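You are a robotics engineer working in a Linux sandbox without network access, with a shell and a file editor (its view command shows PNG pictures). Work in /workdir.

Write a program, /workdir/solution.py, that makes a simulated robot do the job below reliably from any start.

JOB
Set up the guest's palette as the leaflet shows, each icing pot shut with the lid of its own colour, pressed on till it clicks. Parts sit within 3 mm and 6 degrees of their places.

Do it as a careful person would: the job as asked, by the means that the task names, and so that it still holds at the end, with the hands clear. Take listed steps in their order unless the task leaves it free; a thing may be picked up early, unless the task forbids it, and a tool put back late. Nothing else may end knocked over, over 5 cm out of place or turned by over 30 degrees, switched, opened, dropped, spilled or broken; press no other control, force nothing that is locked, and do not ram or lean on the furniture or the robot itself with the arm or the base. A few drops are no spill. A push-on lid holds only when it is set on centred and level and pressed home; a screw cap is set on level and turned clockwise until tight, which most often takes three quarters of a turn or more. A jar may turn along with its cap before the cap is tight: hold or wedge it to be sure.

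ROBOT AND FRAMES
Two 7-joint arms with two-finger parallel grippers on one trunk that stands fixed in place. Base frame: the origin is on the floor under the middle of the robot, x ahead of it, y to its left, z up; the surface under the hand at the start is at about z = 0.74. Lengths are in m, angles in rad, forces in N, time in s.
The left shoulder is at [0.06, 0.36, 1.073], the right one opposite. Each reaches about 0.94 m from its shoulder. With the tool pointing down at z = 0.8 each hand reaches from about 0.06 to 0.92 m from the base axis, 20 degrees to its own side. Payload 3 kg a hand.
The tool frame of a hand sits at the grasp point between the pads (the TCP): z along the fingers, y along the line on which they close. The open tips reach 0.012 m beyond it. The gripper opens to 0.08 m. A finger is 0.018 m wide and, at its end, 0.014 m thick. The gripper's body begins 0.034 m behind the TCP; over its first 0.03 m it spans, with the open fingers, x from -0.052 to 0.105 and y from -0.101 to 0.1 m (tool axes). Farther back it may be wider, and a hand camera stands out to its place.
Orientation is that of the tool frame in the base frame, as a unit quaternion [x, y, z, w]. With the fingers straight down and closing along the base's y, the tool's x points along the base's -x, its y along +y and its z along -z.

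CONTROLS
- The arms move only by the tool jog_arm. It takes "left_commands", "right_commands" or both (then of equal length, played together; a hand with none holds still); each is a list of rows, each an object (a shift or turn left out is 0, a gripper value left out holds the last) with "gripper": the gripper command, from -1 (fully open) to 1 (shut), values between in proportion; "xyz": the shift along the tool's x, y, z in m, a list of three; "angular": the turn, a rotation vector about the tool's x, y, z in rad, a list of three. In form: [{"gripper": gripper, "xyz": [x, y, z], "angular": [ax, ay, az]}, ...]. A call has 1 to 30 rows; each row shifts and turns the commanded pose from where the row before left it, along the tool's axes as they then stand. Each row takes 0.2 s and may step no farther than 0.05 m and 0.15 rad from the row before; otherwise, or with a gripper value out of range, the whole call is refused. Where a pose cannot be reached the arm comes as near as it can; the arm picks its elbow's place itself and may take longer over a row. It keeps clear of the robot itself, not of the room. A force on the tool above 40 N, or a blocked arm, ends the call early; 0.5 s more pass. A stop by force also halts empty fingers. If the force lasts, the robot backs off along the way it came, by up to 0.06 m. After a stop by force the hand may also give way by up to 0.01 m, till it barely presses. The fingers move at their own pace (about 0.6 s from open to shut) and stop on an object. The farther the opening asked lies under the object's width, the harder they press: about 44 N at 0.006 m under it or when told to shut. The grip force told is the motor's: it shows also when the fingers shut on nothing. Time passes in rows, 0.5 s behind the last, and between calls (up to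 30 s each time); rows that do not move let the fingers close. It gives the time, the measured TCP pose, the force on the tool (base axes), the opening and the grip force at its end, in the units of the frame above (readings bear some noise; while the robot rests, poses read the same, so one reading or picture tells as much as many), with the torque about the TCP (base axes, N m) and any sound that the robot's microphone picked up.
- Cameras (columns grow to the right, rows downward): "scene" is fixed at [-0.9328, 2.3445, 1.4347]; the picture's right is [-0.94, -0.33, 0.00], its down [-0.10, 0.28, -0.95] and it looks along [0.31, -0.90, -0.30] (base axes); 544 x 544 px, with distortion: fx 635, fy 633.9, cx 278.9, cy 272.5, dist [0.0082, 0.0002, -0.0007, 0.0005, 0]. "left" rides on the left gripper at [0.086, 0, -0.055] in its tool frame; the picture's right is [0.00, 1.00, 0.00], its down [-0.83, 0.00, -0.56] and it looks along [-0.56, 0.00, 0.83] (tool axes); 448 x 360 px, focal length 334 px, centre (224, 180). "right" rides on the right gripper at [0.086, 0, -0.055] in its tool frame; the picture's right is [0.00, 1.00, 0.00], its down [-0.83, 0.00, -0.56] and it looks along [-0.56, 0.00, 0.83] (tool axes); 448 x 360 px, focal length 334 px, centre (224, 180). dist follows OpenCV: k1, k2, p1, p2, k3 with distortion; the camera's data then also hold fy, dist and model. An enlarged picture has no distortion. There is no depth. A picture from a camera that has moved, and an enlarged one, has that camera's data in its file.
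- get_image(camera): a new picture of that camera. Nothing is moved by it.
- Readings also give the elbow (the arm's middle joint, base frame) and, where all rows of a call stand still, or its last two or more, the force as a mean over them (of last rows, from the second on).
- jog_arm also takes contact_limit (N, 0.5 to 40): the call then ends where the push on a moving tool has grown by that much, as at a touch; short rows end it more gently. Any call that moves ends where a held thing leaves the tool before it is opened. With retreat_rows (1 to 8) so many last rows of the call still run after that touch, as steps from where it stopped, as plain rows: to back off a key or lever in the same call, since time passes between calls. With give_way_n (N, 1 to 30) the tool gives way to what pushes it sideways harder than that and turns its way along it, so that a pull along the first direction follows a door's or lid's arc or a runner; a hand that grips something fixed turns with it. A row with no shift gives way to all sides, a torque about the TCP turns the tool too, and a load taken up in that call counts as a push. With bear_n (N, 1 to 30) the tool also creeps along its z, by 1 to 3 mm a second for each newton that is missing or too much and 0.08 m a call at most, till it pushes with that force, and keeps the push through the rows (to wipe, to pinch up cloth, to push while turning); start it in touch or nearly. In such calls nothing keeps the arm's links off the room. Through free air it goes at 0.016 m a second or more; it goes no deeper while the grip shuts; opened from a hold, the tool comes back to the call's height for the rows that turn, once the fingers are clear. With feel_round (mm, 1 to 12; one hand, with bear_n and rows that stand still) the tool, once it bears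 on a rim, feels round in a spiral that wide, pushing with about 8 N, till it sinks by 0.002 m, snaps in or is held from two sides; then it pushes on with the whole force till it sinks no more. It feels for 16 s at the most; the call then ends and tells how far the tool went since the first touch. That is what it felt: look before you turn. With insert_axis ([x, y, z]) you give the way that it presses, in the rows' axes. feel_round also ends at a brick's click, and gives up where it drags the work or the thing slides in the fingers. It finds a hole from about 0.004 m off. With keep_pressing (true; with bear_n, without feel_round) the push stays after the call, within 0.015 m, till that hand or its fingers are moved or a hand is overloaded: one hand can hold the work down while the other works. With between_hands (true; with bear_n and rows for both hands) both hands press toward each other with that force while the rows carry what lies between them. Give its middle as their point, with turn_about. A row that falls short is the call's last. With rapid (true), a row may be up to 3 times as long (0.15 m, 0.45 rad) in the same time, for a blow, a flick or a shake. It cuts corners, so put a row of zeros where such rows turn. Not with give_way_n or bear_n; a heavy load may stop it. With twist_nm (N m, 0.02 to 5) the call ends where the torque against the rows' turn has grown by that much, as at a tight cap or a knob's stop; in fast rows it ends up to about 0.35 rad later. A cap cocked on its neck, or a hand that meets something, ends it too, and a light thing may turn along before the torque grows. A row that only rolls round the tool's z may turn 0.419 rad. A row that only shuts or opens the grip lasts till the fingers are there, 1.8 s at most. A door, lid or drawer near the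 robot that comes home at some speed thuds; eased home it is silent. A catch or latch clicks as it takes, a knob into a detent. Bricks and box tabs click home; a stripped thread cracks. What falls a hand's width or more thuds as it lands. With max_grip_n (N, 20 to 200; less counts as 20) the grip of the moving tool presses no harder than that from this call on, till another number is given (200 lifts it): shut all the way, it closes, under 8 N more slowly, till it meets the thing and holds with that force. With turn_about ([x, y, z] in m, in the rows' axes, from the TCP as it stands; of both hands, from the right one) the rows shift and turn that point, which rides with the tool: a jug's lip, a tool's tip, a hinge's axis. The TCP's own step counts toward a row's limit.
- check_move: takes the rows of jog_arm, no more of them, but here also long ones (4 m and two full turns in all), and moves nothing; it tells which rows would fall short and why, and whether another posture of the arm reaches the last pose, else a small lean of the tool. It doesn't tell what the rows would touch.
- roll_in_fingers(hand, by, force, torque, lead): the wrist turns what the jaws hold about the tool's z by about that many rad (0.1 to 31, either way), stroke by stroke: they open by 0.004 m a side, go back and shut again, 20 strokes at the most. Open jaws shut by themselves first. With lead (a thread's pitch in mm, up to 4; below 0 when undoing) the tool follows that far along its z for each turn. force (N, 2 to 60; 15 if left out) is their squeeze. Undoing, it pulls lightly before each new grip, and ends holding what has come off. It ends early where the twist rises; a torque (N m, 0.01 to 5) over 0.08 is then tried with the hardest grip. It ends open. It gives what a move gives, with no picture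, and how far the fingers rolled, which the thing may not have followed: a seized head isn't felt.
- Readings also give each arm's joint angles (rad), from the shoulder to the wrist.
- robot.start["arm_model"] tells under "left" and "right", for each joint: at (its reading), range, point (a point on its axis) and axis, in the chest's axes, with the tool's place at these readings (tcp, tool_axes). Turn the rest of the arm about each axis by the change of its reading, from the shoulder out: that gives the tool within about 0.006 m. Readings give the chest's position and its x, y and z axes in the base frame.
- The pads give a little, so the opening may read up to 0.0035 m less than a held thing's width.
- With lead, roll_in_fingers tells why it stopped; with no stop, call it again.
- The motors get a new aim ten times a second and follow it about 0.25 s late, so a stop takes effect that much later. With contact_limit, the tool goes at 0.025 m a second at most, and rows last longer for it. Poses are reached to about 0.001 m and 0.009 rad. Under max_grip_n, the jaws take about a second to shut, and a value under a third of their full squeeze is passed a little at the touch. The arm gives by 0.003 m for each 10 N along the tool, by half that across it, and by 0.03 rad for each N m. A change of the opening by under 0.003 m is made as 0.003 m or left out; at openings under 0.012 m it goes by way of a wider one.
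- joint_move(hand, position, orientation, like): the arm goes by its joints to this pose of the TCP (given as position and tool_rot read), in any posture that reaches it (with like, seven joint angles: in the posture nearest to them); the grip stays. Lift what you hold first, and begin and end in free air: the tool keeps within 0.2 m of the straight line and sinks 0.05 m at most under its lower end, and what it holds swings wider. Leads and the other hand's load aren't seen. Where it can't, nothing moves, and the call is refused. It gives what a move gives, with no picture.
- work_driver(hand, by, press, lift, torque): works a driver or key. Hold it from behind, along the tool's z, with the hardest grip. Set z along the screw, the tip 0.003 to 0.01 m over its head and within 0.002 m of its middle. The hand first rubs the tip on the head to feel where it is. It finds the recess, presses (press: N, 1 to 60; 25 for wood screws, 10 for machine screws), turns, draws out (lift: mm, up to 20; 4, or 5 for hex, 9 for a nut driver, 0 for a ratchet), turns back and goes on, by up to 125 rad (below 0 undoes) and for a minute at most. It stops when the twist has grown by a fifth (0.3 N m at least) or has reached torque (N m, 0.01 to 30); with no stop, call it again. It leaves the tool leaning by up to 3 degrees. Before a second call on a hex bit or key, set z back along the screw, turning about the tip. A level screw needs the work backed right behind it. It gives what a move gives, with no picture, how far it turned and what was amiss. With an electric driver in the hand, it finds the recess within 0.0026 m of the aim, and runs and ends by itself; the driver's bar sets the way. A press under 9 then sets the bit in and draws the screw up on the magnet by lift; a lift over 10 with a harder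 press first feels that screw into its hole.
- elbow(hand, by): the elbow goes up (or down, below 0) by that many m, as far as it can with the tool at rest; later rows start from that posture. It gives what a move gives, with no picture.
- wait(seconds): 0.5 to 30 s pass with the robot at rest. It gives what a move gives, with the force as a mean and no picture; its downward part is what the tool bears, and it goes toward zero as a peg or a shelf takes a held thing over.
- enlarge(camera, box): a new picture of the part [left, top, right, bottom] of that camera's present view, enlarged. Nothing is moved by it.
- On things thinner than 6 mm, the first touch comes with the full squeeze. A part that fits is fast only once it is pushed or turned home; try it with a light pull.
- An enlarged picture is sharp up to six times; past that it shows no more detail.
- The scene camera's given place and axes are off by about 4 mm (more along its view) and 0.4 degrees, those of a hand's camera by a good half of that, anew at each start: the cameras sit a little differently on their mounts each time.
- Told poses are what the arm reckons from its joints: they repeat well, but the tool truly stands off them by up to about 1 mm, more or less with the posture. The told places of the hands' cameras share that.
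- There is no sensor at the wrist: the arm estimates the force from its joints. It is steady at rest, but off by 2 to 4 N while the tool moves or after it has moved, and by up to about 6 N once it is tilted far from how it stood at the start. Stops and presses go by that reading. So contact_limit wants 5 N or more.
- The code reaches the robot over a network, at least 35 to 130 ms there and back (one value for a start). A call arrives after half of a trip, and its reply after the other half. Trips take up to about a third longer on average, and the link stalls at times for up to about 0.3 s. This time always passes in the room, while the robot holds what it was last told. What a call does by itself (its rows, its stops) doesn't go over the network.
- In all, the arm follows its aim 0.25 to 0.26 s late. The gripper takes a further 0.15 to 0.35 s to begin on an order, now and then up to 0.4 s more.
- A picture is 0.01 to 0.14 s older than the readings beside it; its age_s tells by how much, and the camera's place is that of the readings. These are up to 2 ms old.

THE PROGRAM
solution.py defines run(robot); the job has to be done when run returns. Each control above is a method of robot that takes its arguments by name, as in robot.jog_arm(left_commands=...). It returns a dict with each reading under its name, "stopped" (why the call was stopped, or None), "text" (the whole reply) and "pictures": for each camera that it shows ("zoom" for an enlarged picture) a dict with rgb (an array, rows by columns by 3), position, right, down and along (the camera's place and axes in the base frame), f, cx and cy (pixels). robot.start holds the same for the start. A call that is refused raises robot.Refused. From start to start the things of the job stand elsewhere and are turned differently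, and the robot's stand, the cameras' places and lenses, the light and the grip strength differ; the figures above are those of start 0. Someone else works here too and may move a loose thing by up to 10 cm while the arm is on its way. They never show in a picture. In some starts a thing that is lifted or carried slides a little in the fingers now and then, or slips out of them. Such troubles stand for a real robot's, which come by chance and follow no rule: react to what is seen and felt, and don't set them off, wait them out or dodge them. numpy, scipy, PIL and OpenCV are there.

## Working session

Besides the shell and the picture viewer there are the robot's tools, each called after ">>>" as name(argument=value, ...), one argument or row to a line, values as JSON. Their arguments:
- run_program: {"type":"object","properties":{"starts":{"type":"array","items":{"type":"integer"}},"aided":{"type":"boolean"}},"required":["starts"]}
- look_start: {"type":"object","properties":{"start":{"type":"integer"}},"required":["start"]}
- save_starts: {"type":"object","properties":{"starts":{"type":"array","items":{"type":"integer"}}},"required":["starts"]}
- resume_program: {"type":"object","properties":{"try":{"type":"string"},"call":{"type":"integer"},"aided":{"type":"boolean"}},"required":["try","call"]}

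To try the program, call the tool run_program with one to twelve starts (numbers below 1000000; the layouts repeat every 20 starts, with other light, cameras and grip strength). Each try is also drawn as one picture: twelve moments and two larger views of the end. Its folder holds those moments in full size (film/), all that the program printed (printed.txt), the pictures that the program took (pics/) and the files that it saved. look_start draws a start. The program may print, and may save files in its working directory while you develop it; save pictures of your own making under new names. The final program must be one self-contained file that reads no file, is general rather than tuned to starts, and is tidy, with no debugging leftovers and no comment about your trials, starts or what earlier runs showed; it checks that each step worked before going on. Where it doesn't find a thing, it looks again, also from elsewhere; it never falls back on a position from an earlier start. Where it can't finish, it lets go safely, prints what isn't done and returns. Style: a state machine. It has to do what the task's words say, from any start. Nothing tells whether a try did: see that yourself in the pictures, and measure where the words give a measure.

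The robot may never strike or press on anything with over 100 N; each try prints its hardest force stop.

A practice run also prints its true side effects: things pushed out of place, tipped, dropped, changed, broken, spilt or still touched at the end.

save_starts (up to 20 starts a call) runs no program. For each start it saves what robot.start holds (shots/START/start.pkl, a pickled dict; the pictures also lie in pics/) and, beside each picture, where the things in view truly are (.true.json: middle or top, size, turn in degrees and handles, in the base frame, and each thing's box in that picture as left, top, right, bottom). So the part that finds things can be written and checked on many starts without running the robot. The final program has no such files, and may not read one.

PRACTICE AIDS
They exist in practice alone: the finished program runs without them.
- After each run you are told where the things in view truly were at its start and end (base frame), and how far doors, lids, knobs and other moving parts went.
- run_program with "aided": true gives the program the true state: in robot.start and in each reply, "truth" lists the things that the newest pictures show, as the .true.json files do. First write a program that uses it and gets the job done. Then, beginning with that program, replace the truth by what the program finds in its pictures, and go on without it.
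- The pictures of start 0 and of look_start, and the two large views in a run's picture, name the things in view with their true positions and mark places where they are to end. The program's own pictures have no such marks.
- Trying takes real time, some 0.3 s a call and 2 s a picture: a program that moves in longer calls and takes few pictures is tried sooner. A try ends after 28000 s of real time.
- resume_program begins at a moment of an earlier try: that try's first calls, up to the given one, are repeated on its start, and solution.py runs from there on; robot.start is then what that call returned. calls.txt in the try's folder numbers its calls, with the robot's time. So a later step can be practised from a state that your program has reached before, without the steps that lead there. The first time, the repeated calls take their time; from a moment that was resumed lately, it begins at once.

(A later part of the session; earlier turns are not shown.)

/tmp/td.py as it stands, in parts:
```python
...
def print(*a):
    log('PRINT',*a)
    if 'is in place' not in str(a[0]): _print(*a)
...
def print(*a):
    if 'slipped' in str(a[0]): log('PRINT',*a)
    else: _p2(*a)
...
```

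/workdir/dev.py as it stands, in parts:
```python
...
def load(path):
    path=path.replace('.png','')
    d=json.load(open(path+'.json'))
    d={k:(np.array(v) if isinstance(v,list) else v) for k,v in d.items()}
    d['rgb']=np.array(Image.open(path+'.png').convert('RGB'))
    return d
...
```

>>> run_program(
  starts=[69,64,56,58,59,70],
  aided=true,
)

```text
start 69: the program ran to its end; ended at 970 s after 655 calls; force stops 0; side effects: none; picture: runs/029_start69/film.png
truly, at the start (base frame, m): welled palette middle [0.472, -0.163, 0.757], turned -90.0 degrees; icing pot middle [0.483, 0.047, 0.757], turned -118.0 degrees; icing pot middle [0.396, 0.079, 0.757], turned 63.0 degrees; icing pot middle [0.595, 0.057, 0.757], turned -155.0 degrees; icing pot middle [0.322, 0.083, 0.757], turned -105.0 degrees; icing pot middle [0.313, 0.018, 0.757], turned 170.0 degrees; icing pot middle [0.645, -0.205, 0.757], turned -172.0 degrees; sprinkle shaker middle [0.316, -0.097, 0.77], turned -175.0 degrees; sprinkle shaker middle [0.688, 0.163, 0.77], turned -153.0 degrees; round brush middle [0.575, -0.359, 0.813], turned -90.0 degrees; flat brush middle [0.575, -0.411, 0.806], turned -90.0 degrees; pot lid middle [0.385, -0.394, 0.745], turned 64.0 degrees; pot lid middle [0.309, -0.243, 0.745], turned 161.0 degrees; pot lid middle [0.492, -0.399, 0.745], turned -68.0 degrees; pot lid middle [0.506, -0.489, 0.745], turned -79.0 degrees; pot lid middle [0.757, -0.416, 0.745], turned 119.0 degrees
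truly, at the end (base frame, m): welled palette middle [0.473, -0.163, 0.757], turned -89.0 degrees; icing pot middle [0.554, -0.19, 0.76], turned -117.0 degrees; icing pot middle [0.532, -0.249, 0.76], turned 57.0 degrees; icing pot middle [0.483, -0.284, 0.76], turned -154.0 degrees; icing pot middle [0.391, -0.144, 0.76], turned -156.0 degrees; sprinkle shaker middle [0.316, -0.097, 0.77], turned -175.0 degrees; sprinkle shaker middle [0.688, 0.163, 0.77], turned -153.0 degrees; round brush middle [0.575, -0.359, 0.813], turned -90.0 degrees; flat brush middle [0.575, -0.411, 0.806], turned -90.0 degrees; pot lid middle [0.386, -0.394, 0.745], turned 64.0 degrees; pot lid middle [0.309, -0.243, 0.745], turned 161.0 degrees; pot lid middle [0.438, 0.118, 0.745], turned 44.0 degrees; pot lid middle [0.426, -0.262, 0.775], turned -16.0 degrees; pot lid middle [0.391, -0.144, 0.775], turned -109.0 degrees; roof biscuit middle [0.325, -0.611, 0.744], turned -88.0 degrees; roof biscuit middle [0.412, -0.609, 0.744], turned -92.0 degrees

start 64: the program ran to its end; ended at 606 s after 433 calls; force stops 0; side effects: none; picture: runs/029_start64/film.png
truly, at the start (base frame, m): welled palette middle [0.468, -0.008, 0.757], turned -90.0 degrees; icing pot middle [0.309, 0.113, 0.757], turned 98.0 degrees; icing pot middle [0.301, -0.004, 0.757], turned -50.0 degrees; icing pot middle [0.415, 0.244, 0.757], turned -142.0 degrees; icing pot middle [0.324, 0.261, 0.757], turned -174.0 degrees; icing pot middle [0.61, 0.262, 0.757], turned -22.0 degrees; icing pot middle [0.301, 0.186, 0.757], turned 115.0 degrees; sprinkle shaker middle [0.486, 0.27, 0.77], turned 116.0 degrees; sprinkle shaker middle [0.62, 0.06, 0.77], turned -103.0 degrees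; round brush middle [0.576, -0.214, 0.813], turned -90.0 degrees; flat brush middle [0.576, -0.266, 0.806], turned -90.0 degrees; pot lid middle [0.657, -0.347, 0.745], turned -167.0 degrees; pot lid middle [0.671, -0.271, 0.745], turned -112.0 degrees; pot lid middle [0.303, -0.315, 0.745], turned -67.0 degrees; pot lid middle [0.381, -0.32, 0.745], turned -103.0 degrees; pot lid middle [0.427, -0.219, 0.745], turned -164.0 degrees
truly, at the end (base frame, m): welled palette middle [0.467, -0.007, 0.757], turned -90.0 degrees; icing pot middle [0.548, -0.033, 0.76], turned 98.0 degrees; icing pot middle [0.526, -0.093, 0.76], turned -50.0 degrees; sprinkle shaker middle [0.486, 0.27, 0.77], turned 116.0 degrees; sprinkle shaker middle [0.62, 0.06, 0.77], turned -103.0 degrees; round brush middle [0.576, -0.214, 0.813], turned -90.0 degrees; flat brush middle [0.576, -0.266, 0.806], turned -90.0 degrees; pot lid middle [0.657, -0.347, 0.745], turned -167.0 degrees; pot lid middle [0.671, -0.271, 0.745], turned -112.0 degrees; pot lid middle [0.303, -0.315, 0.745], turned -67.0 degrees; pot lid middle [0.381, -0.32, 0.745], turned -103.0 degrees; pot lid middle [0.427, -0.219, 0.745], turned -164.0 degrees; pot lid middle [0.556, 0.153, 0.745], turned 108.0 degrees; roof biscuit middle [0.325, -0.461, 0.744], turned -88.0 degrees; roof biscuit middle [0.412, -0.459, 0.744], turned -92.0 degrees; wall biscuit middle [0.487, -0.46, 0.778], turned -90.0 degrees

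start 56: the program ran to its end; ended at 880 s after 615 calls; force stops 0; side effects: none; picture: runs/029_start56/film.png
truly, at the start (base frame, m): welled palette middle [0.641, -0.007, 0.757], turned -91.0 degrees; icing pot middle [0.597, 0.287, 0.757], turned -155.0 degrees; icing pot middle [0.487, 0.23, 0.757], turned 29.0 degrees; icing pot middle [0.665, 0.218, 0.757], turned 27.0 degrees; icing pot middle [0.431, 0.071, 0.757], turned -142.0 degrees; icing pot middle [0.789, 0.217, 0.757], turned -53.0 degrees; icing pot middle [0.892, 0.206, 0.757], turned -133.0 degrees; sprinkle shaker middle [0.459, 0.169, 0.77], turned -77.0 degrees; sprinkle shaker middle [0.575, 0.202, 0.77], turned 65.0 degrees; round brush middle [0.71, -0.215, 0.813], turned -91.0 degrees; flat brush middle [0.708, -0.267, 0.806], turned -91.0 degrees; pot lid middle [0.467, -0.254, 0.745], turned -41.0 degrees; pot lid middle [0.586, -0.222, 0.745], turned -95.0 degrees; pot lid middle [0.708, -0.342, 0.745], turned -26.0 degrees; pot lid middle [0.628, -0.344, 0.745], turned 75.0 degrees; pot lid middle [0.476, -0.01, 0.745], turned -90.0 degrees
truly, at the end (base frame, m): welled palette middle [0.64, -0.007, 0.757], turned -90.0 degrees; icing pot middle [0.648, -0.128, 0.76], turned 28.0 degrees; icing pot middle [0.558, 0.013, 0.76], turned -140.0 degrees; sprinkle shaker middle [0.459, 0.169, 0.77], turned -77.0 degrees; sprinkle shaker middle [0.575, 0.202, 0.77], turned 65.0 degrees; round brush middle [0.71, -0.215, 0.813], turned -91.0 degrees; flat brush middle [0.708, -0.267, 0.806], turned -91.0 degrees; pot lid middle [0.467, -0.254, 0.745], turned -41.0 degrees; pot lid middle [0.585, -0.224, 0.745], turned -95.0 degrees; pot lid middle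 [0.708, -0.342, 0.745], turned -26.0 degrees; pot lid middle [0.474, 0.073, 0.745], turned 107.0 degrees; pot lid middle [0.563, -0.051, 0.775], turned -102.0 degrees; pot lid middle [0.558, 0.013, 0.775], turned 175.0 degrees; roof biscuit middle [0.475, -0.461, 0.744], turned -88.0 degrees

start 58: the program ran to its end; ended at 947 s after 647 calls; force stops 0; side effects: none; picture: runs/029_start58/film.png
truly, at the start (base frame, m): welled palette middle [0.47, -0.094, 0.757], turned -90.0 degrees; icing pot middle [0.273, 0.144, 0.757], turned -118.0 degrees; icing pot middle [0.412, 0.106, 0.757], turned 78.0 degrees; icing pot middle [0.444, 0.19, 0.757], turned -65.0 degrees; icing pot middle [0.313, -0.009, 0.757], turned -89.0 degrees; icing pot middle [0.628, -0.113, 0.757], turned 153.0 degrees; icing pot middle [0.575, 0.112, 0.757], turned 153.0 degrees; sprinkle shaker middle [0.577, 0.218, 0.77], turned 118.0 degrees; sprinkle shaker middle [0.652, 0.157, 0.77], turned -172.0 degrees; round brush middle [0.575, -0.322, 0.813], turned -109.0 degrees; flat brush middle [0.558, -0.372, 0.806], turned -109.0 degrees; pot lid middle [0.327, -0.43, 0.745], turned 44.0 degrees; pot lid middle [0.446, -0.32, 0.745], turned 97.0 degrees; pot lid middle [0.306, -0.093, 0.745], turned 177.0 degrees; pot lid middle [0.415, -0.42, 0.745], turned 9.0 degrees; pot lid middle [0.359, -0.305, 0.745], turned 68.0 degrees
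truly, at the end (base frame, m): welled palette middle [0.472, -0.093, 0.757], turned -90.0 degrees; icing pot middle [0.552, -0.12, 0.76], turned -126.0 degrees; icing pot middle [0.53, -0.179, 0.76], turned 78.0 degrees; icing pot middle [0.48, -0.213, 0.76], turned -66.0 degrees; sprinkle shaker middle [0.577, 0.218, 0.77], turned 118.0 degrees; sprinkle shaker middle [0.652, 0.157, 0.77], turned -172.0 degrees; round brush middle [0.575, -0.322, 0.813], turned -109.0 degrees; flat brush middle [0.558, -0.372, 0.806], turned -109.0 degrees; pot lid middle [0.327, -0.43, 0.745], turned 44.0 degrees; pot lid middle [0.446, -0.32, 0.745], turned 97.0 degrees; pot lid middle [0.444, 0.145, 0.745], turned 23.0 degrees; pot lid middle [0.423, -0.191, 0.775], turned -4.0 degrees; pot lid middle [0.395, -0.136, 0.775], turned 99.0 degrees; pot lid middle [0.39, -0.072, 0.775], turned 179.0 degrees; roof biscuit middle [0.325, -0.561, 0.744], turned -88.0 degrees; roof biscuit middle [0.412, -0.559, 0.744], turned -92.0 degrees

start 59: the program ran to its end; ended at 1027 s after 769 calls; force stops 0; side effects: none; picture: runs/029_start59/film.png
truly, at the start (base frame, m): welled palette middle [0.62, 0.055, 0.757], turned -90.0 degrees; icing pot middle [0.603, 0.332, 0.757], turned 110.0 degrees; icing pot middle [0.446, 0.066, 0.757], turned 26.0 degrees; icing pot middle [0.769, 0.284, 0.757], turned 144.0 degrees; icing pot middle [0.439, 0.368, 0.757], turned -167.0 degrees; icing pot middle [0.788, 0.099, 0.757], turned -122.0 degrees; icing pot middle [0.453, 0.173, 0.757], turned 49.0 degrees; sprinkle shaker middle [0.465, 0.251, 0.77], turned -60.0 degrees; sprinkle shaker middle [0.687, 0.285, 0.77], turned -152.0 degrees; round brush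 middle [0.723, -0.2, 0.813], turned -84.0 degrees; flat brush middle [0.729, -0.252, 0.806], turned -84.0 degrees; pot lid middle [0.452, -0.296, 0.745], turned -3.0 degrees; pot lid middle [0.848, -0.23, 0.745], turned 116.0 degrees; pot lid middle [0.484, -0.155, 0.745], turned 124.0 degrees; pot lid middle [0.547, -0.257, 0.745], turned 113.0 degrees; pot lid middle [0.568, -0.173, 0.745], turned 40.0 degrees
truly, at the end (base frame, m): welled palette middle [0.623, 0.052, 0.757], turned -89.0 degrees; icing pot middle [0.705, 0.027, 0.76], turned 110.0 degrees; icing pot middle [0.683, -0.033, 0.76], turned 33.0 degrees; icing pot middle [0.634, -0.069, 0.76], turned 145.0 degrees; icing pot middle [0.577, -0.047, 0.76], turned -174.0 degrees; icing pot middle [0.547, 0.008, 0.76], turned -122.0 degrees; icing pot middle [0.541, 0.07, 0.76], turned 50.0 degrees; sprinkle shaker middle [0.465, 0.251, 0.77], turned -60.0 degrees; sprinkle shaker middle [0.687, 0.285, 0.77], turned -152.0 degrees; round brush middle [0.723, -0.2, 0.813], turned -84.0 degrees; flat brush middle [0.729, -0.252, 0.806], turned -84.0 degrees; pot lid middle [0.705, 0.027, 0.775], turned 3.0 degrees; pot lid middle [0.634, -0.069, 0.775], turned 76.0 degrees; pot lid middle [0.577, -0.047, 0.775], turned 49.0 degrees; pot lid middle [0.547, 0.008, 0.775], turned 53.0 degrees; pot lid middle [0.541, 0.07, 0.775], turned 129.0 degrees

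start 70: the program ran to its end; ended at 648 s after 453 calls; force stops 0; side effects: none; picture: runs/029_start70/film.png
truly, at the start (base frame, m): welled palette middle [0.47, 0.005, 0.757], turned -90.0 degrees; icing pot middle [0.494, 0.221, 0.757], turned 109.0 degrees; icing pot middle [0.297, 0.092, 0.757], turned 151.0 degrees; icing pot middle [0.334, 0.202, 0.757], turned -80.0 degrees; icing pot middle [0.423, 0.286, 0.757], turned 7.0 degrees; icing pot middle [0.735, 0.259, 0.757], turned 136.0 degrees; icing pot middle [0.399, 0.205, 0.757], turned -171.0 degrees; sprinkle shaker middle [0.578, 0.2, 0.77], turned 122.0 degrees; sprinkle shaker middle [0.673, 0.287, 0.77], turned -179.0 degrees; round brush middle [0.559, -0.204, 0.813], turned -92.0 degrees; flat brush middle [0.557, -0.256, 0.806], turned -92.0 degrees; pot lid middle [0.306, -0.002, 0.745], turned 59.0 degrees; pot lid middle [0.596, -0.331, 0.745], turned -137.0 degrees; pot lid middle [0.448, -0.27, 0.745], turned -12.0 degrees; brush block middle [0.558, -0.23, 0.756], turned -92.0 degrees; gable biscuit middle [0.571, -0.46, 0.807], turned -90.0 degrees
truly, at the end (base frame, m): welled palette middle [0.471, 0.005, 0.757], turned -90.0 degrees; icing pot middle [0.552, -0.021, 0.76], turned 109.0 degrees; icing pot middle [0.53, -0.08, 0.76], turned 151.0 degrees; icing pot middle [0.48, -0.115, 0.76], turned -79.0 degrees; icing pot middle [0.423, -0.093, 0.76], turned 3.0 degrees; icing pot middle [0.394, -0.038, 0.76], turned 159.0 degrees; icing pot middle [0.389, 0.025, 0.76], turned -172.0 degrees; sprinkle shaker middle [0.578, 0.2, 0.77], turned 122.0 degrees; sprinkle shaker middle [0.673, 0.287, 0.77], turned -179.0 degrees; round brush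 middle [0.559, -0.204, 0.813], turned -92.0 degrees; flat brush middle [0.557, -0.256, 0.806], turned -92.0 degrees; pot lid middle [0.306, -0.002, 0.745], turned 59.0 degrees; pot lid middle [0.596, -0.331, 0.745], turned -137.0 degrees; pot lid middle [0.299, -0.113, 0.745], turned 46.0 degrees; pot lid middle [0.386, 0.203, 0.745], turned 107.0 degrees; roof biscuit middle [0.325, -0.461, 0.744], turned -88.0 degrees
```

```bash
cd /workdir && python sm.py 029 | cut -c1-330; grep -c "is in place" runs/029_*/log.txt; grep -n "Too many\|Not done\|REFUSED\|SKIPPED\|Traceback" runs/029_*/log.txt | cut -c1-220
```

```text
== 029_start56
#299 teal lid SLIP; z4 e46.4 t0.0/0; P(l c10 rel0 aside0) z0 e82.6 t0.0/0; P(l c0 rel0 seat)  => OK 139s
#409 orange lid SLIP; z0 e0.6 t0.0/0; P(l c0 rel0 seat)  => OK 72s
#481 purple lid SLIP; z5 e0.7 t18.1/15; P(r c5 rel-20 aside0) z0 e0.5 t0.0/0; P(r c1 rel0 seat) z0 e1.7 t0.0/0; P(l c1 rel0 seat) Too many tries at CARRY for the purple lid.; Not done: purple lid, green lid, pink lid, yellow lid, white shaker, black shaker, red brush, blue brush.;  => END
== 029_start58
#279 teal lid SLIP; z7 e42.9 t18.0/0; P(l c6 rel0 aside0) z0 e160.4 t0.0/0; P(l c0 rel0 seat)  => OK 143s
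#385 orange lid SLIP; z0 e0.9 t0.0/0; P(r c0 rel0 seat)  => OK 80s
#453 purple lid SLIP; z0 e0.5 t0.0/0; P(r c0 rel0 seat)  => OK 77s
#521 green lid SLIP; z14 e1.4 t180.0/180; P(r c34 rel170 aside180) REFUSED SHORT SHORT REFUSED SHORT SHORT REFUSED SHORT SHORT REFUSED SHORT SHORT REFUSED SHORT SHORT REFUSED SHORT SHORT REFUSED SHORT SHORT REFUSED SHORT SHORT REFUSED SHORT SHORT REFUSED SHORT SHORT REFUSED SHORT SHORT REFUSED SHORT SHORT REFUSED SHORT SHORT REF
== 029_start59
#277 teal lid SLIP; z7 e187.5 t21.7/0; P(l c19 rel10 aside0) z0 e171.0 t0.0/0; P(l c0 rel0 seat)  => OK 136s
#387 orange lid SLIP; z0 e0.5 t0.0/0; P(r c0 rel0 seat)  => OK 85s
#459 purple lid SLIP; z0 e0.5 t0.0/0; P(r c1 rel0 seat)  => OK 72s
#528 green lid SLIP; z4 e1.0 t0.0/6; P(r c4 rel0 aside0) z0 e0.5 t0.0/0; P(r c0 rel0 seat)  => OK 139s
#639 pink lid SLIP; z0 e0.6 t0.0/0; P(r c1 rel0 seat)  => OK 71s
#709 yellow lid SLIP; z0 e0.5 t0.0/0; P(r c0 rel0 seat)  => OK 76s
#767 Not done: white shaker, black shaker, red brush, blue brush.;  => END
== 029_start64
#309 teal lid SLIP; z27 e203.5 t136.3/0; P(r c39 rel160 aside180) REFUSED SHORT SHORT REFUSED SHORT SHORT REFUSED SHORT SHORT REFUSED SHORT SHORT REFUSED SHORT SHORT REFUSED SHORT SHORT REFUSED SHORT SHORT REFUSED SHORT SHORT REFUSED SHORT SHORT REFUSED SHORT SHORT REFUSED SHORT SHORT REFUSED SHORT SHORT REFUSED SHORT SHORT REFU
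== 029_start69
#275 teal lid SLIP; z4 e4.0 t0.0/0; P(r c14 rel20 aside0) z0 e0.7 t0.0/0; P(r c0 rel0 seat)  => OK 161s
#389 orange lid SLIP; z0 e0.5 t0.0/0; P(r c4 rel12 seat)  => OK 83s
#458 purple lid SLIP; z0 e0.5 t0.0/0; P(r c3 rel0 seat)  => OK 78s
#526 green lid SLIP; z11 e1.0 t180.0/180; P(r c23 rel170 aside180) REFUSED SHORT SHORT REFUSED SHORT SHORT REFUSED SHORT SHORT REFUSED SHORT SHORT REFUSED SHORT SHORT REFUSED SHORT SHORT REFUSED SHORT SHORT REFUSED SHORT SHORT REFUSED SHORT SHORT REFUSED SHORT SHORT REFUSED SHORT SHORT REFUSED SHORT SHORT REFUSED SHORT SHORT REF
== 029_start70
#298 teal lid SLIP; z24 e1.3 t74.9/105; P(r c8 rel-60 aside34) z11 e0.8 t180.0/180; P(r c22 rel170 aside180) REFUSED SHORT SHORT REFUSED SHORT SHORT REFUSED SHORT SHORT REFUSED SHORT SHORT REFUSED SHORT SHORT REFUSED SHORT SHORT REFUSED SHORT SHORT REFUSED SHORT SHORT REFUSED SHORT SHORT REFUSED SHORT SHORT REFUSED SHORT SHORT R
runs/029_start56/log.txt:8
runs/029_start58/log.txt:9
runs/029_start59/log.txt:12
runs/029_start64/log.txt:6
runs/029_start69/log.txt:9
runs/029_start70/log.txt:6
runs/029_start56/log.txt:250:PRINT Too many tries at CARRY for the purple lid.
runs/029_start56/log.txt:254:PRINT Not done: purple lid, green lid, pink lid, yellow lid, white shaker, black shaker, red brush, blue brush.
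runs/029_start58/log.txt:238:  REFUSED 572 joint_move it found no way there; nothing moved
runs/029_start58/log.txt:243:  REFUSED 578 joint_move it found no way there; nothing moved
runs/029_start58/log.txt:247:  REFUSED 582 joint_move it found no way there; nothing moved
runs/029_start58/log.txt:251:  REFUSED 586 joint_move it found no way there; nothing moved
runs/029_start58/log.txt:255:  REFUSED 590 joint_move it found no way there; nothing moved
runs/029_start58/log.txt:259:  REFUSED 594 joint_move it found no way there; nothing moved
runs/029_start58/log.txt:263:  REFUSED 598 joint_move it found no way there; nothing moved
runs/029_start58/log.txt:267:  REFUSED 602 joint_move it found no way there; nothing moved
runs/029_start58/log.txt:271:  REFUSED 606 joint_move it found no way there; nothing moved
runs/029_start58/log.txt:275:  REFUSED 610 joint_move it found no way there; nothing moved
runs/029_start58/log.txt:279:  REFUSED 614 joint_move it found no way there; nothing moved
runs/029_start58/log.txt:283:  REFUSED 618 joint_move it found no way there; nothing moved
runs/029_start58/log.txt:287:  REFUSED 622 joint_move it found no way there; nothing moved
runs/029_start58/log.txt:291:  REFUSED 626 joint_move it found no way there; nothing moved
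runs/029_start58/log.txt:293:PRINT Too many tries at CARRY for the green lid.
runs/029_start58/log.txt:309:PRINT Not done: green lid, pink lid, yellow lid, white shaker, black shaker, red brush, blue brush.
runs/029_start59/log.txt:328:PRINT Not done: white shaker, black shaker, red brush, blue brush.
runs/029_start64/log.txt:129:  REFUSED 361 joint_move it found no way there; nothing moved
runs/029_start64/log.txt:134:  REFUSED 367 joint_move it found no way there; nothing moved
runs/029_start64/log.txt:138:  REFUSED 371 joint_move it found no way there; nothing moved
runs/029_start64/log.txt:142:  REFUSED 375 joint_move it found no way there; nothing moved
runs/029_start64/log.txt:146:  REFUSED 379 joint_move it found no way there; nothing moved
runs/029_start64/log.txt:150:  REFUSED 383 joint_move it found no way there; nothing moved
runs/029_start64/log.txt:154:  REFUSED 387 joint_move it found no way there; nothing moved
runs/029_start64/log.txt:158:  REFUSED 391 joint_move it found no way there; nothing moved
runs/029_start64/log.txt:162:  REFUSED 395 joint_move it found no way there; nothing moved
runs/029_start64/log.txt:166:  REFUSED 399 joint_move it found no way there; nothing moved
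runs/029_start64/log.txt:170:  REFUSED 403 joint_move it found no way there; nothing moved
runs/029_start64/log.txt:174:  REFUSED 407 joint_move it found no way there; nothing moved
runs/029_start64/log.txt:178:  REFUSED 411 joint_move it found no way there; nothing moved
runs/029_start64/log.txt:182:  REFUSED 415 joint_move it found no way there; nothing moved
runs/029_start64/log.txt:184:PRINT Too many tries at CARRY for the teal lid.
runs/029_start64/log.txt:197:PRINT Not done: teal lid, orange lid, purple lid, green lid, pink lid, yellow lid, white shaker, black shaker, red brush, blue brush.
runs/029_start69/log.txt:235:  REFUSED 577 joint_move it found no way there; nothing moved
runs/029_start69/log.txt:240:  REFUSED 583 joint_move it found no way there; nothing moved
runs/029_start69/log.txt:244:  REFUSED 587 joint_move it found no way there; nothing moved
runs/029_start69/log.txt:248:  REFUSED 591 joint_move it found no way there; nothing moved
runs/029_start69/log.txt:252:  REFUSED 595 joint_move it found no way there; nothing moved
runs/029_start69/log.txt:256:  REFUSED 599 joint_move it found no way there; nothing moved
runs/029_start69/log.txt:260:  REFUSED 603 joint_move it found no way there; nothing moved
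runs/029_start69/log.txt:264:  REFUSED 607 joint_move it found no way there; nothing moved
runs/029_start69/log.txt:268:  REFUSED 611 joint_move it found no way there; nothing moved
runs/029_start69/log.txt:272:  REFUSED 615 joint_move it found no way there; nothing moved
runs/029_start69/log.txt:276:  REFUSED 619 joint_move it found no way there; nothing moved
runs/029_start69/log.txt:280:  REFUSED 623 joint_move it found no way there; nothing moved
runs/029_start69/log.txt:284:  REFUSED 627 joint_move it found no way there; nothing moved
runs/029_start69/log.txt:288:  REFUSED 631 joint_move it found no way there; nothing moved
runs/029_start69/log.txt:290:PRINT Too many tries at CARRY for the green lid.
runs/029_start69/log.txt:309:PRINT Not done: green lid, pink lid, yellow lid, white shaker, black shaker, red brush, blue brush.
runs/029_start70/log.txt:154:  REFUSED 390 joint_move it found no way there; nothing moved
runs/029_start70/log.txt:159:  REFUSED 396 joint_move it found no way there; nothing moved
runs/029_start70/log.txt:163:  REFUSED 400 joint_move it found no way there; nothing moved
runs/029_start70/log.txt:167:  REFUSED 404 joint_move it found no way there; nothing moved
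runs/029_start70/log.txt:171:  REFUSED 408 joint_move it found no way there; nothing moved
runs/029_start70/log.txt:175:  REFUSED 412 joint_move it found no way there; nothing moved
runs/029_start70/log.txt:179:  REFUSED 416 joint_move it found no way there; nothing moved
runs/029_start70/log.txt:183:  REFUSED 420 joint_move it found no way there; nothing moved
runs/029_start70/log.txt:187:  REFUSED 424 joint_move it found no way there; nothing moved
runs/029_start70/log.txt:191:  REFUSED 428 joint_move it found no way there; nothing moved
runs/029_start70/log.txt:195:  REFUSED 432 joint_move it found no way there; nothing moved
runs/029_start70/log.txt:199:  REFUSED 436 joint_move it found no way there; nothing moved
runs/029_start70/log.txt:203:  REFUSED 440 joint_move it found no way there; nothing moved
runs/029_start70/log.txt:205:PRINT Too many tries at CARRY for the teal lid.
runs/029_start70/log.txt:212:PRINT Not done: teal lid, orange lid, purple lid, green lid, pink lid, yellow lid, white shaker, black shaker, red brush, blue brush.
```

```bash
cd /workdir && for s in 58:572 64:361 69:577 70:390; do r=${s%:*}; n=${s#*:}; echo "== $r"; awk -v n=$n '$1>=n-15 && $1<=n+3' runs/029_start$r/joints.txt; done; echo; for f in runs/028_*/log.txt runs/027_*/log.txt; do for n in $(grep -o "^\[[0-9]* [0-9]*s [0-9]*r\] turn_over" $f | cut -c2- | cut -d' ' -f1); do echo "-- $f $n"; awk -v n=$n '$1>=n+13 && $1<=n+16' ${f%log.txt}joints.txt; done; done
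```

```text
== 58
557 jog_arm right [0.4652, -0.1693, 1.08] [0.335, -0.374, 0.063, 2.475, 0.182, 0.92, -0.885]
558 joint_move right [0.4502, 0.0002, 1.0801] [1.841, -0.332, -1.358, 2.498, 1.773, 1.018, -1.782]
561 jog_arm left [0.2796, 0.6001, 1.0999] [-0.817, -0.738, -0.012, 2.662, -0.005, 1.216, -0.822]
562 joint_move left [0.4398, 0.0986, 1.0804] [-1.08, -0.559, 1.239, 2.758, 2.159, 1.955, -3.176]
563 jog_arm left [0.4391, 0.0978, 1.0692] [-1.121, -0.529, 1.286, 2.756, 2.149, 1.948, -3.213]
564 jog_arm left [0.4495, 0.0204, 1.0793] [-1.007, -0.525, 1.386, 2.662, 2.342, 1.773, -3.156]
565 jog_arm left [0.4484, 0.0204, 1.0787] [-1.005, -0.525, 1.386, 2.663, 2.34, 1.773, -3.157]
566 jog_arm right [0.4503, 0.0002, 1.0802] [1.841, -0.332, -1.358, 2.496, 1.773, 1.018, -1.782]
567 jog_arm right [0.4495, -0.0799, 1.08] [1.545, -0.49, -1.257, 2.597, 1.532, 1.009, -1.717]
568 jog_arm right [0.4498, -0.08, 1.08] [1.546, -0.489, -1.258, 2.595, 1.531, 1.009, -1.717]
569 joint_move right [0.2797, -0.6002, 1.1005] [-0.826, -0.738, -0.003, 2.66, -0.005, 1.218, -0.829]
570 jog_arm left [0.439, 0.0995, 1.0691] [-1.117, -0.538, 1.281, 2.761, 2.154, 1.95, -3.21]
571 jog_arm left [0.4387, 0.0987, 1.0799] [-1.066, -0.562, 1.229, 2.765, 2.164, 1.948, -3.173]
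573 jog_arm left [0.3539, 0.3668, 1.0901] [0.667, -1.018, -0.565, 2.728, 2.658, -0.572, -3.636]
== 64
346 jog_arm right [0.4165, -0.0137, 1.0812] [0.766, -0.164, 0.143, 2.265, -0.504, 1.073, -2.005]
347 joint_move right [0.4505, 0.0004, 1.0801] [1.829, -0.312, -1.349, 2.498, 1.787, 1.033, -1.778]
350 jog_arm left [0.28, 0.6, 1.1001] [-0.82, -0.738, -0.009, 2.662, -0.003, 1.216, -0.826]
351 joint_move left [0.4298, 0.0949, 1.0799] [-0.953, -0.531, 1.216, 2.857, 2.375, 1.93, -3.192]
352 jog_arm left [0.429, 0.0944, 1.0587] [-1.058, -0.452, 1.321, 2.847, 2.337, 1.932, -3.283]
353 jog_arm left [0.4488, 0.0202, 1.0785] [-0.958, -0.428, 1.407, 2.71, 2.501, 1.74, -3.238]
354 jog_arm left [0.4493, 0.0205, 1.0789] [-0.962, -0.442, 1.41, 2.712, 2.512, 1.747, -3.229]
355 jog_arm right [0.4501, 0.0002, 1.08] [1.827, -0.314, -1.349, 2.499, 1.784, 1.035, -1.777]
356 jog_arm right [0.4492, -0.0794, 1.0798] [1.536, -0.478, -1.25, 2.597, 1.541, 1.021, -1.716]
357 jog_arm right [0.4496, -0.0797, 1.0799] [1.538, -0.476, -1.25, 2.597, 1.541, 1.021, -1.716]
358 joint_move right [0.2802, -0.6, 1.1003] [-0.82, -0.737, -0.007, 2.66, -0.003, 1.218, -0.822]
359 jog_arm left [0.429, 0.0949, 1.0591] [-1.056, -0.461, 1.318, 2.848, 2.342, 1.934, -3.278]
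360 jog_arm left [0.4297, 0.0957, 1.0808] [-0.942, -0.525, 1.204, 2.859, 2.37, 1.923, -3.196]
362 jog_arm left [0.344, 0.3848, 1.0907] [0.511, -0.998, -0.515, 2.733, 2.758, -0.571, -3.639]
== 69
562 jog_arm right [0.4817, -0.3507, 1.0809] [-0.08, -0.463, 0.063, 2.548, 0.168, 0.932, -0.763]
563 joint_move right [0.4496, -0.0002, 1.0801] [1.833, -0.321, -1.353, 2.499, 1.778, 1.033, -1.78]
566 jog_arm left [0.2799, 0.6003, 1.1004] [-0.813, -0.733, -0.014, 2.656, -0.012, 1.223, -0.82]
567 joint_move left [0.4387, 0.0978, 1.0804] [-1.038, -0.518, 1.199, 2.758, 2.131, 1.911, -3.192]
568 jog_arm left [0.4382, 0.0975, 1.0687] [-1.087, -0.494, 1.257, 2.756, 2.126, 1.911, -3.227]
569 jog_arm left [0.4486, 0.02, 1.0797] [-0.984, -0.476, 1.361, 2.656, 2.304, 1.738, -3.178]
570 jog_arm left [0.4481, 0.0192, 1.0789] [-0.984, -0.475, 1.363, 2.655, 2.304, 1.737, -3.18]
571 jog_arm right [0.4501, -0.0004, 1.0801] [1.833, -0.319, -1.356, 2.499, 1.778, 1.035, -1.78]
572 jog_arm right [0.4492, -0.0802, 1.0797] [1.541, -0.482, -1.255, 2.597, 1.538, 1.019, -1.719]
573 jog_arm right [0.4494, -0.0801, 1.0797] [1.543, -0.482, -1.257, 2.597, 1.536, 1.021, -1.719]
574 joint_move right [0.2798, -0.5999, 1.0993] [-0.822, -0.737, -0.005, 2.663, -0.007, 1.216, -0.824]
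575 jog_arm left [0.4386, 0.098, 1.0701] [-1.08, -0.494, 1.246, 2.754, 2.121, 1.908, -3.224]
576 jog_arm left [0.4393, 0.0983, 1.0799] [-1.04, -0.518, 1.201, 2.756, 2.131, 1.909, -3.189]
578 jog_arm left [0.3545, 0.3661, 1.0894] [0.668, -1.021, -0.569, 2.728, 2.658, -0.567, -3.639]
== 70
375 jog_arm right [0.3026, 0.0753, 1.0811] [1.105, -0.236, -0.028, 2.353, -0.075, 0.862, 0.337]
376 joint_move right [0.4498, 0.0001, 1.0792] [2.098, -1.485, -1.438, 2.602, 0.653, 0.01, -1.281]
379 jog_arm left [0.2804, 0.5997, 1.1] [-0.822, -0.738, -0.007, 2.662, -0.002, 1.216, -0.831]
380 joint_move left [0.4391, 0.0978, 1.0805] [-1.035, -0.513, 1.196, 2.754, 2.126, 1.904, -3.185]
381 jog_arm left [0.4394, 0.0978, 1.0686] [-1.08, -0.471, 1.246, 2.749, 2.11, 1.892, -3.231]
382 jog_arm left [0.4485, 0.0194, 1.0787] [-0.983, -0.464, 1.361, 2.653, 2.297, 1.728, -3.182]
383 jog_arm left [0.4486, 0.0195, 1.0786] [-0.983, -0.464, 1.361, 2.655, 2.297, 1.728, -3.182]
384 jog_arm right [0.45, 0.0, 1.0795] [2.096, -1.484, -1.438, 2.602, 0.653, 0.01, -1.281]
385 jog_arm right [0.4495, -0.08, 1.0796] [1.791, -1.391, -1.433, 2.7, 0.627, 0.243, -1.222]
386 jog_arm right [0.4496, -0.0802, 1.0796] [1.789, -1.389, -1.433, 2.7, 0.627, 0.244, -1.222]
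387 joint_move right [0.2799, -0.6004, 1.0999] [-0.824, -0.738, -0.005, 2.662, -0.003, 1.215, -0.824]
388 jog_arm left [0.4382, 0.0987, 1.0685] [-1.08, -0.482, 1.244, 2.754, 2.114, 1.901, -3.227]
389 jog_arm left [0.4388, 0.0988, 1.0799] [-1.031, -0.513, 1.192, 2.758, 2.124, 1.904, -3.189]
391 jog_arm left [0.3538, 0.3666, 1.0896] [0.667, -1.019, -0.565, 2.728, 2.66, -0.571, -3.641]

-- runs/028_start61/log.txt 646
659 joint_move right [0.2798, -0.6002, 1.1002] [-0.822, -0.735, -0.005, 2.658, -0.005, 1.22, -0.826]
660 jog_arm left [0.4489, 0.0194, 1.0797] [-0.983, -0.476, 1.363, 2.656, 2.313, 1.735, -3.175]
661 joint_move left [0.4508, -0.0003, 1.0796] [0.634, -0.056, 0.11, 2.112, 0.002, 1.082, 0.74]
-- runs/028_start61/log.txt 751
764 joint_move right [0.28, -0.5998, 1.0995] [-0.826, -0.74, -0.003, 2.665, -0.002, 1.213, -0.824]
765 jog_arm left [0.4489, 0.0202, 1.0798] [-0.981, -0.487, 1.358, 2.658, 2.311, 1.738, -3.171]
766 joint_move left [0.4503, -0.0001, 1.08] [0.656, -0.056, 0.089, 2.11, 0.002, 1.087, 0.745]
-- runs/028_start61/log.txt 854
867 joint_move left [0.2797, 0.6001, 1.1002] [-0.826, -0.738, -0.003, 2.662, -0.003, 1.216, -0.826]
868 jog_arm right [0.4517, -0.0197, 1.0803] [1.997, -0.464, -1.604, 2.464, 1.583, 1.145, -1.785]
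869 joint_move right [0.4499, -0.0001, 1.0799] [0.752, -0.056, -0.009, 2.112, 0.003, 1.087, 0.742]
-- runs/028_start61/log.txt 957
970 joint_move right [0.2793, -0.6006, 1.0999] [-0.824, -0.738, -0.007, 2.663, -0.003, 1.215, -0.822]
971 jog_arm left [0.4497, 0.0204, 1.0799] [-1.011, -0.524, 1.384, 2.656, 2.328, 1.775, -3.157]
972 joint_move left [0.4501, -0.0001, 1.08] [0.632, -0.056, 0.112, 2.112, 0.007, 1.087, 0.737]
-- runs/028_start62/log.txt 579
592 joint_move right [0.2801, -0.5998, 1.0997] [-0.824, -0.737, -0.003, 2.662, -0.003, 1.218, -0.827]
593 jog_arm left [0.4489, 0.0204, 1.0801] [-0.974, -0.476, 1.353, 2.656, 2.304, 1.731, -3.175]
594 joint_move left [0.4505, -0.0006, 1.08] [0.623, -0.054, 0.12, 2.108, 0.007, 1.089, 0.744]
-- runs/028_start65/log.txt 351
364 joint_move left [0.2803, 0.6007, 1.1002] [-0.82, -0.735, -0.009, 2.66, -0.005, 1.216, -0.829]
365 jog_arm right [0.4533, -0.022, 1.0805] [-0.548, 0.272, 0.852, 2.367, 1.614, 1.618, -1.805]
366 joint_move right [0.4502, 0.0004, 1.0804] [0.639, -0.058, 0.105, 2.114, 0.005, 1.082, 0.737]
-- runs/028_start65/log.txt 455
468 joint_move right [0.2797, -0.6007, 1.1006] [-0.824, -0.737, -0.009, 2.66, -0.002, 1.22, -0.831]
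469 jog_arm left [0.4499, 0.0196, 1.0803] [-0.986, -0.469, 1.361, 2.651, 2.299, 1.731, -3.178]
470 joint_move left [0.4498, 0.0001, 1.0801] [0.614, -0.058, 0.131, 2.114, 0.005, 1.086, 0.742]
-- runs/028_start66/log.txt 627
640 joint_move right [0.2799, -0.6002, 1.1001] [-0.822, -0.735, -0.005, 2.66, -0.003, 1.22, -0.826]
641 jog_arm left [0.449, 0.0205, 1.0799] [-1.002, -0.482, 1.374, 2.651, 2.297, 1.752, -3.17]
642 joint_move left [0.4505, -0.0001, 1.0798] [0.606, -0.056, 0.136, 2.112, 0.007, 1.084, 0.733]
-- runs/028_start67/log.txt 566
579 joint_move right [0.2799, -0.5999, 1.0999] [-0.826, -0.733, -0.003, 2.658, -0.003, 1.222, -0.824]
580 jog_arm left [0.4487, 0.0203, 1.0797] [-0.974, -0.469, 1.353, 2.656, 2.3, 1.726, -3.185]
581 joint_move left [0.4497, -0.0001, 1.0807] [0.668, -0.058, 0.075, 2.114, 0.005, 1.084, 0.74]
-- runs/028_start69/log.txt 310
323 joint_move right [0.2798, -0.6002, 1.1001] [-0.824, -0.735, -0.005, 2.66, -0.005, 1.22, -0.826]
324 jog_arm left [0.4488, 0.0194, 1.08] [-0.97, -0.463, 1.351, 2.655, 2.3, 1.724, -3.183]
325 joint_move left [0.4497, -0.0001, 1.0796] [0.611, -0.058, 0.133, 2.114, 0.007, 1.086, 0.742]
-- runs/028_start69/log.txt 553
566 joint_move right [0.2803, -0.6002, 1.1] [-0.819, -0.735, -0.007, 2.66, -0.007, 1.218, -0.822]
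567 jog_arm left [0.4476, 0.0198, 1.0796] [-0.927, -0.447, 1.384, 2.719, 2.519, 1.73, -3.225]
569 jog_arm left [0.449, 0.0077, 1.0794] [-1.084, -0.243, 1.909, 1.951, 2.857, -0.571, -2.69]
-- runs/027_start60/log.txt 217
230 joint_move left [0.28, 0.6004, 1.1001] [-0.824, -0.735, -0.007, 2.66, -0.002, 1.218, -0.827]
231 jog_arm right [0.4514, -0.0189, 1.08] [2.002, -0.463, -1.609, 2.464, 1.585, 1.148, -1.78]
232 joint_move right [0.4506, 0.0001, 1.0801] [0.813, -0.056, -0.066, 2.112, -0.005, 1.084, 0.745]
-- runs/027_start60/log.txt 364
377 joint_move left [0.2803, 0.5998, 1.1003] [-0.815, -0.738, -0.012, 2.662, -0.005, 1.216, -0.827]
378 jog_arm right [0.4509, -0.0193, 1.0794] [2.007, -0.457, -1.616, 2.463, 1.578, 1.159, -1.782]
379 joint_move right [0.4502, 0.0005, 1.0799] [0.756, -0.056, -0.01, 2.112, 0.0, 1.086, 0.744]
-- runs/027_start63/log.txt 218
231 jog_arm right [0.4512, -0.0188, 1.0801] [2.0, -0.459, -1.606, 2.464, 1.587, 1.15, -1.785]
232 joint_move right [0.4498, 0.0002, 1.08] [0.784, -0.054, -0.038, 2.11, -0.002, 1.089, 0.747]
-- runs/027_start63/log.txt 361
374 jog_arm right [0.4511, -0.02, 1.0803] [1.993, -0.483, -1.599, 2.468, 1.581, 1.129, -1.791]
375 joint_move right [0.4497, -0.0001, 1.0801] [0.784, -0.058, -0.037, 2.114, -0.005, 1.086, 0.747]
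```

```bash
cd /workdir && awk '/^\[481 /{on=1} on' runs/029_start56/log.txt | cut -c1-190 | head -75
```

```text
[481 662s 950r] carry purple lid right
[481 662s 950r] lost purple lid right
PRINT The purple lid has slipped out of the fingers.
[482 663s 951r] search purple lid right
  pal#487 True seatmove [0.7, -0.1] sup 0.79/349 err [1.1, -0.3, 0.0] tilt 0.0/0 
  found [596.9, -185.2, 745.1] err [0.3, -0.5, -0.7] tilt 18.1/15
[506 700s 995r] plan purple lid right
  plan right cost 5.11 tilt -20 yaw 59 45 lean 18 0 at [596.9, -185.2, 745.1] aside [476.2, -6.7, 740.0] grip [-3.8, 0.0, 15.8] open 0.011
[507 700s 1005r] approach purple lid right
  seen err [0.3, -0.3, -0.6] tilt 17.7/15
[510 714s 1012r] grasp purple lid right
  hold#515 by [0.0, 0.0, 0.0] w 0.0455 f 34.8 err [1.2, -0.2, -1.6] tilt 18.1/14
[516 721s 1020r] carry purple lid right
[517 725s 1027r] aim purple lid right
  load#519 kept by [0.0, 0.0, -0.0] 0.0deg kin err [1.5, 0.2, -0.9] tilt 0.2/4 err [1.5, 0.2, -0.9] tilt 0.2/4
  pal#519 False seatmove [0.0, 0.0] sup 0.38/74 err [1.1, -0.3, 0.0] tilt 0.0/0 miss [-115.8, 98.2, 12.3]
[520 729s 1034r] insert purple lid right
  STOP 521 jog_arm {'contact_limit': 7} stopped in row 10 (right hand): the force on the tool changed by as much as was asked; the commanded pose now lies on the row's line, as far along as 
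  left -0.2 F [-0.8, -0.8, 0.0] w 0.0455
[521 732s 1038r] release purple lid right
[523 734s 1041r] search purple lid right
  pal#528 True seatmove [0.2, -0.5] sup 0.76/329 err [1.3, -0.8, 0.0] tilt 0.0/0 
  found [476.5, -7.6, 740.0] err [0.5, 0.4, 0.5] tilt 0.0/0
[547 771s 1081r] plan purple lid right
  plan right cost 0.53 tilt 0 yaw 23 -23 lean 0 0 at [476.5, -7.6, 740.0] aside False grip [0.0, 0.0, 14.3] open 0.013
[548 771s 1084r] approach purple lid right
[555 784s 1094r] search purple lid right
  pal#560 True seatmove [-0.2, 0.2] sup 0.78/329 err [1.1, -0.6, 0.0] tilt 0.0/0 
  found [492.7, 50.1, 740.0] err [1.7, 0.1, 0.5] tilt 0.0/0
[579 818s 1132r] plan purple lid right
  plan left cost 0.63 tilt 0 yaw -52 -53 lean 0 0 at [492.7, 50.1, 740.0] aside False grip [0.0, 0.0, 14.3] open 0.013
[582 828s 1141r] approach purple lid left
  seen err [-0.2, 0.0, 0.5] tilt 0.0/0
[585 835s 1148r] grasp purple lid left
  hold#592 by [-0.1, -0.3, 0.0] w 0.0452 f 35.1 err [-0.6, -0.2, -0.5] tilt 0.1/0
[593 844s 1161r] carry purple lid left
[594 846s 1166r] carry purple lid left
[595 847s 1168r] carry purple lid left
[596 848s 1170r] carry purple lid left
[597 850s 1172r] carry purple lid left
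[598 851s 1174r] carry purple lid left
[599 852s 1176r] carry purple lid left
[600 853s 1178r] carry purple lid left
[601 854s 1180r] carry purple lid left
[602 856s 1182r] carry purple lid left
[603 857s 1185r] carry purple lid left
[604 858s 1187r] carry purple lid left
[605 860s 1189r] carry purple lid left
PRINT Too many tries at CARRY for the purple lid.
[606 861s 1191r] give_up purple lid left
  STOP 611 jog_arm {'contact_limit': 7} stopped in row 21 (left hand): the force on the tool changed by as much as was asked; the commanded pose now lies on the row's line, as far along as t
[613 875s 1216r] withdraw purple lid left
PRINT Not done: purple lid, green lid, pink lid, yellow lid, white shaker, black shaker, red brush, blue brush.
end 615 879.7 1220.2353932857513
```

```bash
cd /workdir && awk '$1>=575 && $1<=612' runs/029_start56/joints.txt; sed -n 590,598p runs/029_start56/calls.txt | cut -c1-400; python - <<'EOF'
import pickle,glob
s=pickle.load(open(glob.glob('shots/*/start.pkl')[0],'rb'))
for j in s['arm_model']['left']['joints'] if 'joints' in s['arm_model']['left'] else []: print(j['range'])
print({k:(v if k!='joints' else '') for k,v in s['arm_model']['left'].items()})
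EOF
```

```text
577 jog_arm right [0.4568, 0.0555, 0.9139] [1.108, 0.346, -0.34, 2.042, 0.3, 0.885, 0.735]
580 jog_arm right [0.457, 0.0552, 1.0804] [1.101, 0.133, -0.346, 1.869, 0.168, 1.244, 0.852]
581 joint_move right [0.2797, -0.5999, 1.0998] [-0.822, -0.738, -0.005, 2.663, -0.005, 1.216, -0.822]
583 jog_arm left [0.4892, 0.0493, 0.8137] [-0.072, 0.524, 0.649, 2.248, -0.613, 0.553, 0.129]
586 jog_arm left [0.4906, 0.0499, 0.7705] [0.007, 0.621, 0.545, 2.215, -0.703, 0.476, 0.197]
589 jog_arm left [0.4906, 0.05, 0.754] [0.042, 0.66, 0.504, 2.196, -0.738, 0.459, 0.22]
590 jog_arm left [0.4906, 0.0501, 0.7541] [0.042, 0.66, 0.504, 2.196, -0.738, 0.459, 0.22]
593 jog_arm left [0.4908, 0.0503, 0.7747] [0.009, 0.609, 0.546, 2.217, -0.695, 0.487, 0.188]
594 jog_arm left [0.5881, -0.1065, 0.83] [0.253, 0.89, 0.59, 1.524, -0.579, 0.908, 0.108]
595 jog_arm left [0.5884, -0.1063, 0.8301] [0.253, 0.89, 0.59, 1.524, -0.579, 0.908, 0.108]
596 jog_arm left [0.5883, -0.1063, 0.8301] [0.253, 0.89, 0.59, 1.524, -0.579, 0.908, 0.108]
597 jog_arm left [0.5883, -0.1063, 0.8301] [0.253, 0.89, 0.59, 1.524, -0.579, 0.908, 0.108]
598 jog_arm left [0.5883, -0.1063, 0.8301] [0.253, 0.89, 0.59, 1.524, -0.579, 0.908, 0.108]
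599 jog_arm left [0.5884, -0.1063, 0.8301] [0.253, 0.89, 0.59, 1.524, -0.579, 0.908, 0.108]
600 jog_arm left [0.5884, -0.1063, 0.8301] [0.253, 0.89, 0.59, 1.524, -0.579, 0.908, 0.108]
601 jog_arm left [0.5883, -0.1063, 0.8301] [0.253, 0.89, 0.59, 1.524, -0.579, 0.908, 0.108]
602 jog_arm left [0.5884, -0.1063, 0.8301] [0.253, 0.89, 0.59, 1.524, -0.579, 0.908, 0.108]
603 jog_arm left [0.5883, -0.1063, 0.8301] [0.253, 0.89, 0.59, 1.524, -0.579, 0.908, 0.108]
604 jog_arm left [0.5884, -0.1063, 0.8301] [0.253, 0.89, 0.59, 1.524, -0.579, 0.908, 0.108]
605 jog_arm left [0.5884, -0.1063, 0.8301] [0.253, 0.89, 0.59, 1.524, -0.579, 0.908, 0.108]
606 jog_arm left [0.5883, -0.1063, 0.8301] [0.253, 0.89, 0.59, 1.524, -0.579, 0.908, 0.108]
607 jog_arm left [0.4723, -0.007, 0.8307] [0.023, 0.534, 0.679, 2.18, -0.59, 0.613, 0.204]
608 jog_arm left [0.4719, 0.0327, 0.8309] [-0.059, 0.473, 0.688, 2.276, -0.571, 0.564, 0.143]
609 jog_arm left [0.4721, -0.0474, 0.8306] [0.098, 0.6, 0.677, 2.077, -0.609, 0.667, 0.258]
610 jog_arm left [0.4726, 0.0727, 0.8305] [-0.155, 0.424, 0.705, 2.354, -0.552, 0.529, 0.068]
611 jog_arm left [0.4729, 0.073, 0.754] [-0.007, 0.616, 0.513, 2.285, -0.77, 0.419, 0.222]
612 jog_arm left [0.4729, 0.073, 0.7539] [-0.007, 0.616, 0.513, 2.285, -0.77, 0.419, 0.222]
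590 841.2 s jog_arm
591 842.2 s wait
592 842.3 s get_image
593 843.5 s jog_arm
594 845.8 s jog_arm
595 847.1 s jog_arm
596 848.3 s jog_arm
597 849.6 s jog_arm
598 850.8 s jog_arm
{'at': [0.16022, -0.27332, 0.16109, 2.33385, 0.04992, 1.08018, 0.29252], 'range': [[-2.86234, 2.86234], [-1.72788, 1.72788], [-2.86234, 2.86234], [0.10472, 3.03687], [-2.86234, 2.86234], [-0.57596, 3.12414], [-3.64774, 2.07694]], 'point': [[0.06, 0.36, 0.0], [0.06, 0.36, 0.0], [-0.0242, 0.3736, 0.3043], [0.0511, 0.348, 0.3263], [0.4112, 0.2354, 0.2173], [0.4112, 0.2354, 0.2173], [0.4953, 0.2101, 0.1101]], 'axis': [[0.0, 0.0, -1.0], [0.1596, 0.9872, 0.0], [0.2665, -0.0431, -0.9629], [0.3101, 0.9497, 0.0433], [-0.8437, 0.2539, 0.4729], [0.2878, 0.9577, -0.0007], [0.0022, 0.0001, 1.0]], 'slides': [False, False, False, False, False, False, False], 'tcp': [0.4951, 0.2101, 0.0101], 'tool_axes': [[-1.0, -0.0006, 0.0022], [-0.0006, 1.0, -0.0001], [-0.0022, -0.0001, -1.0]]}
```

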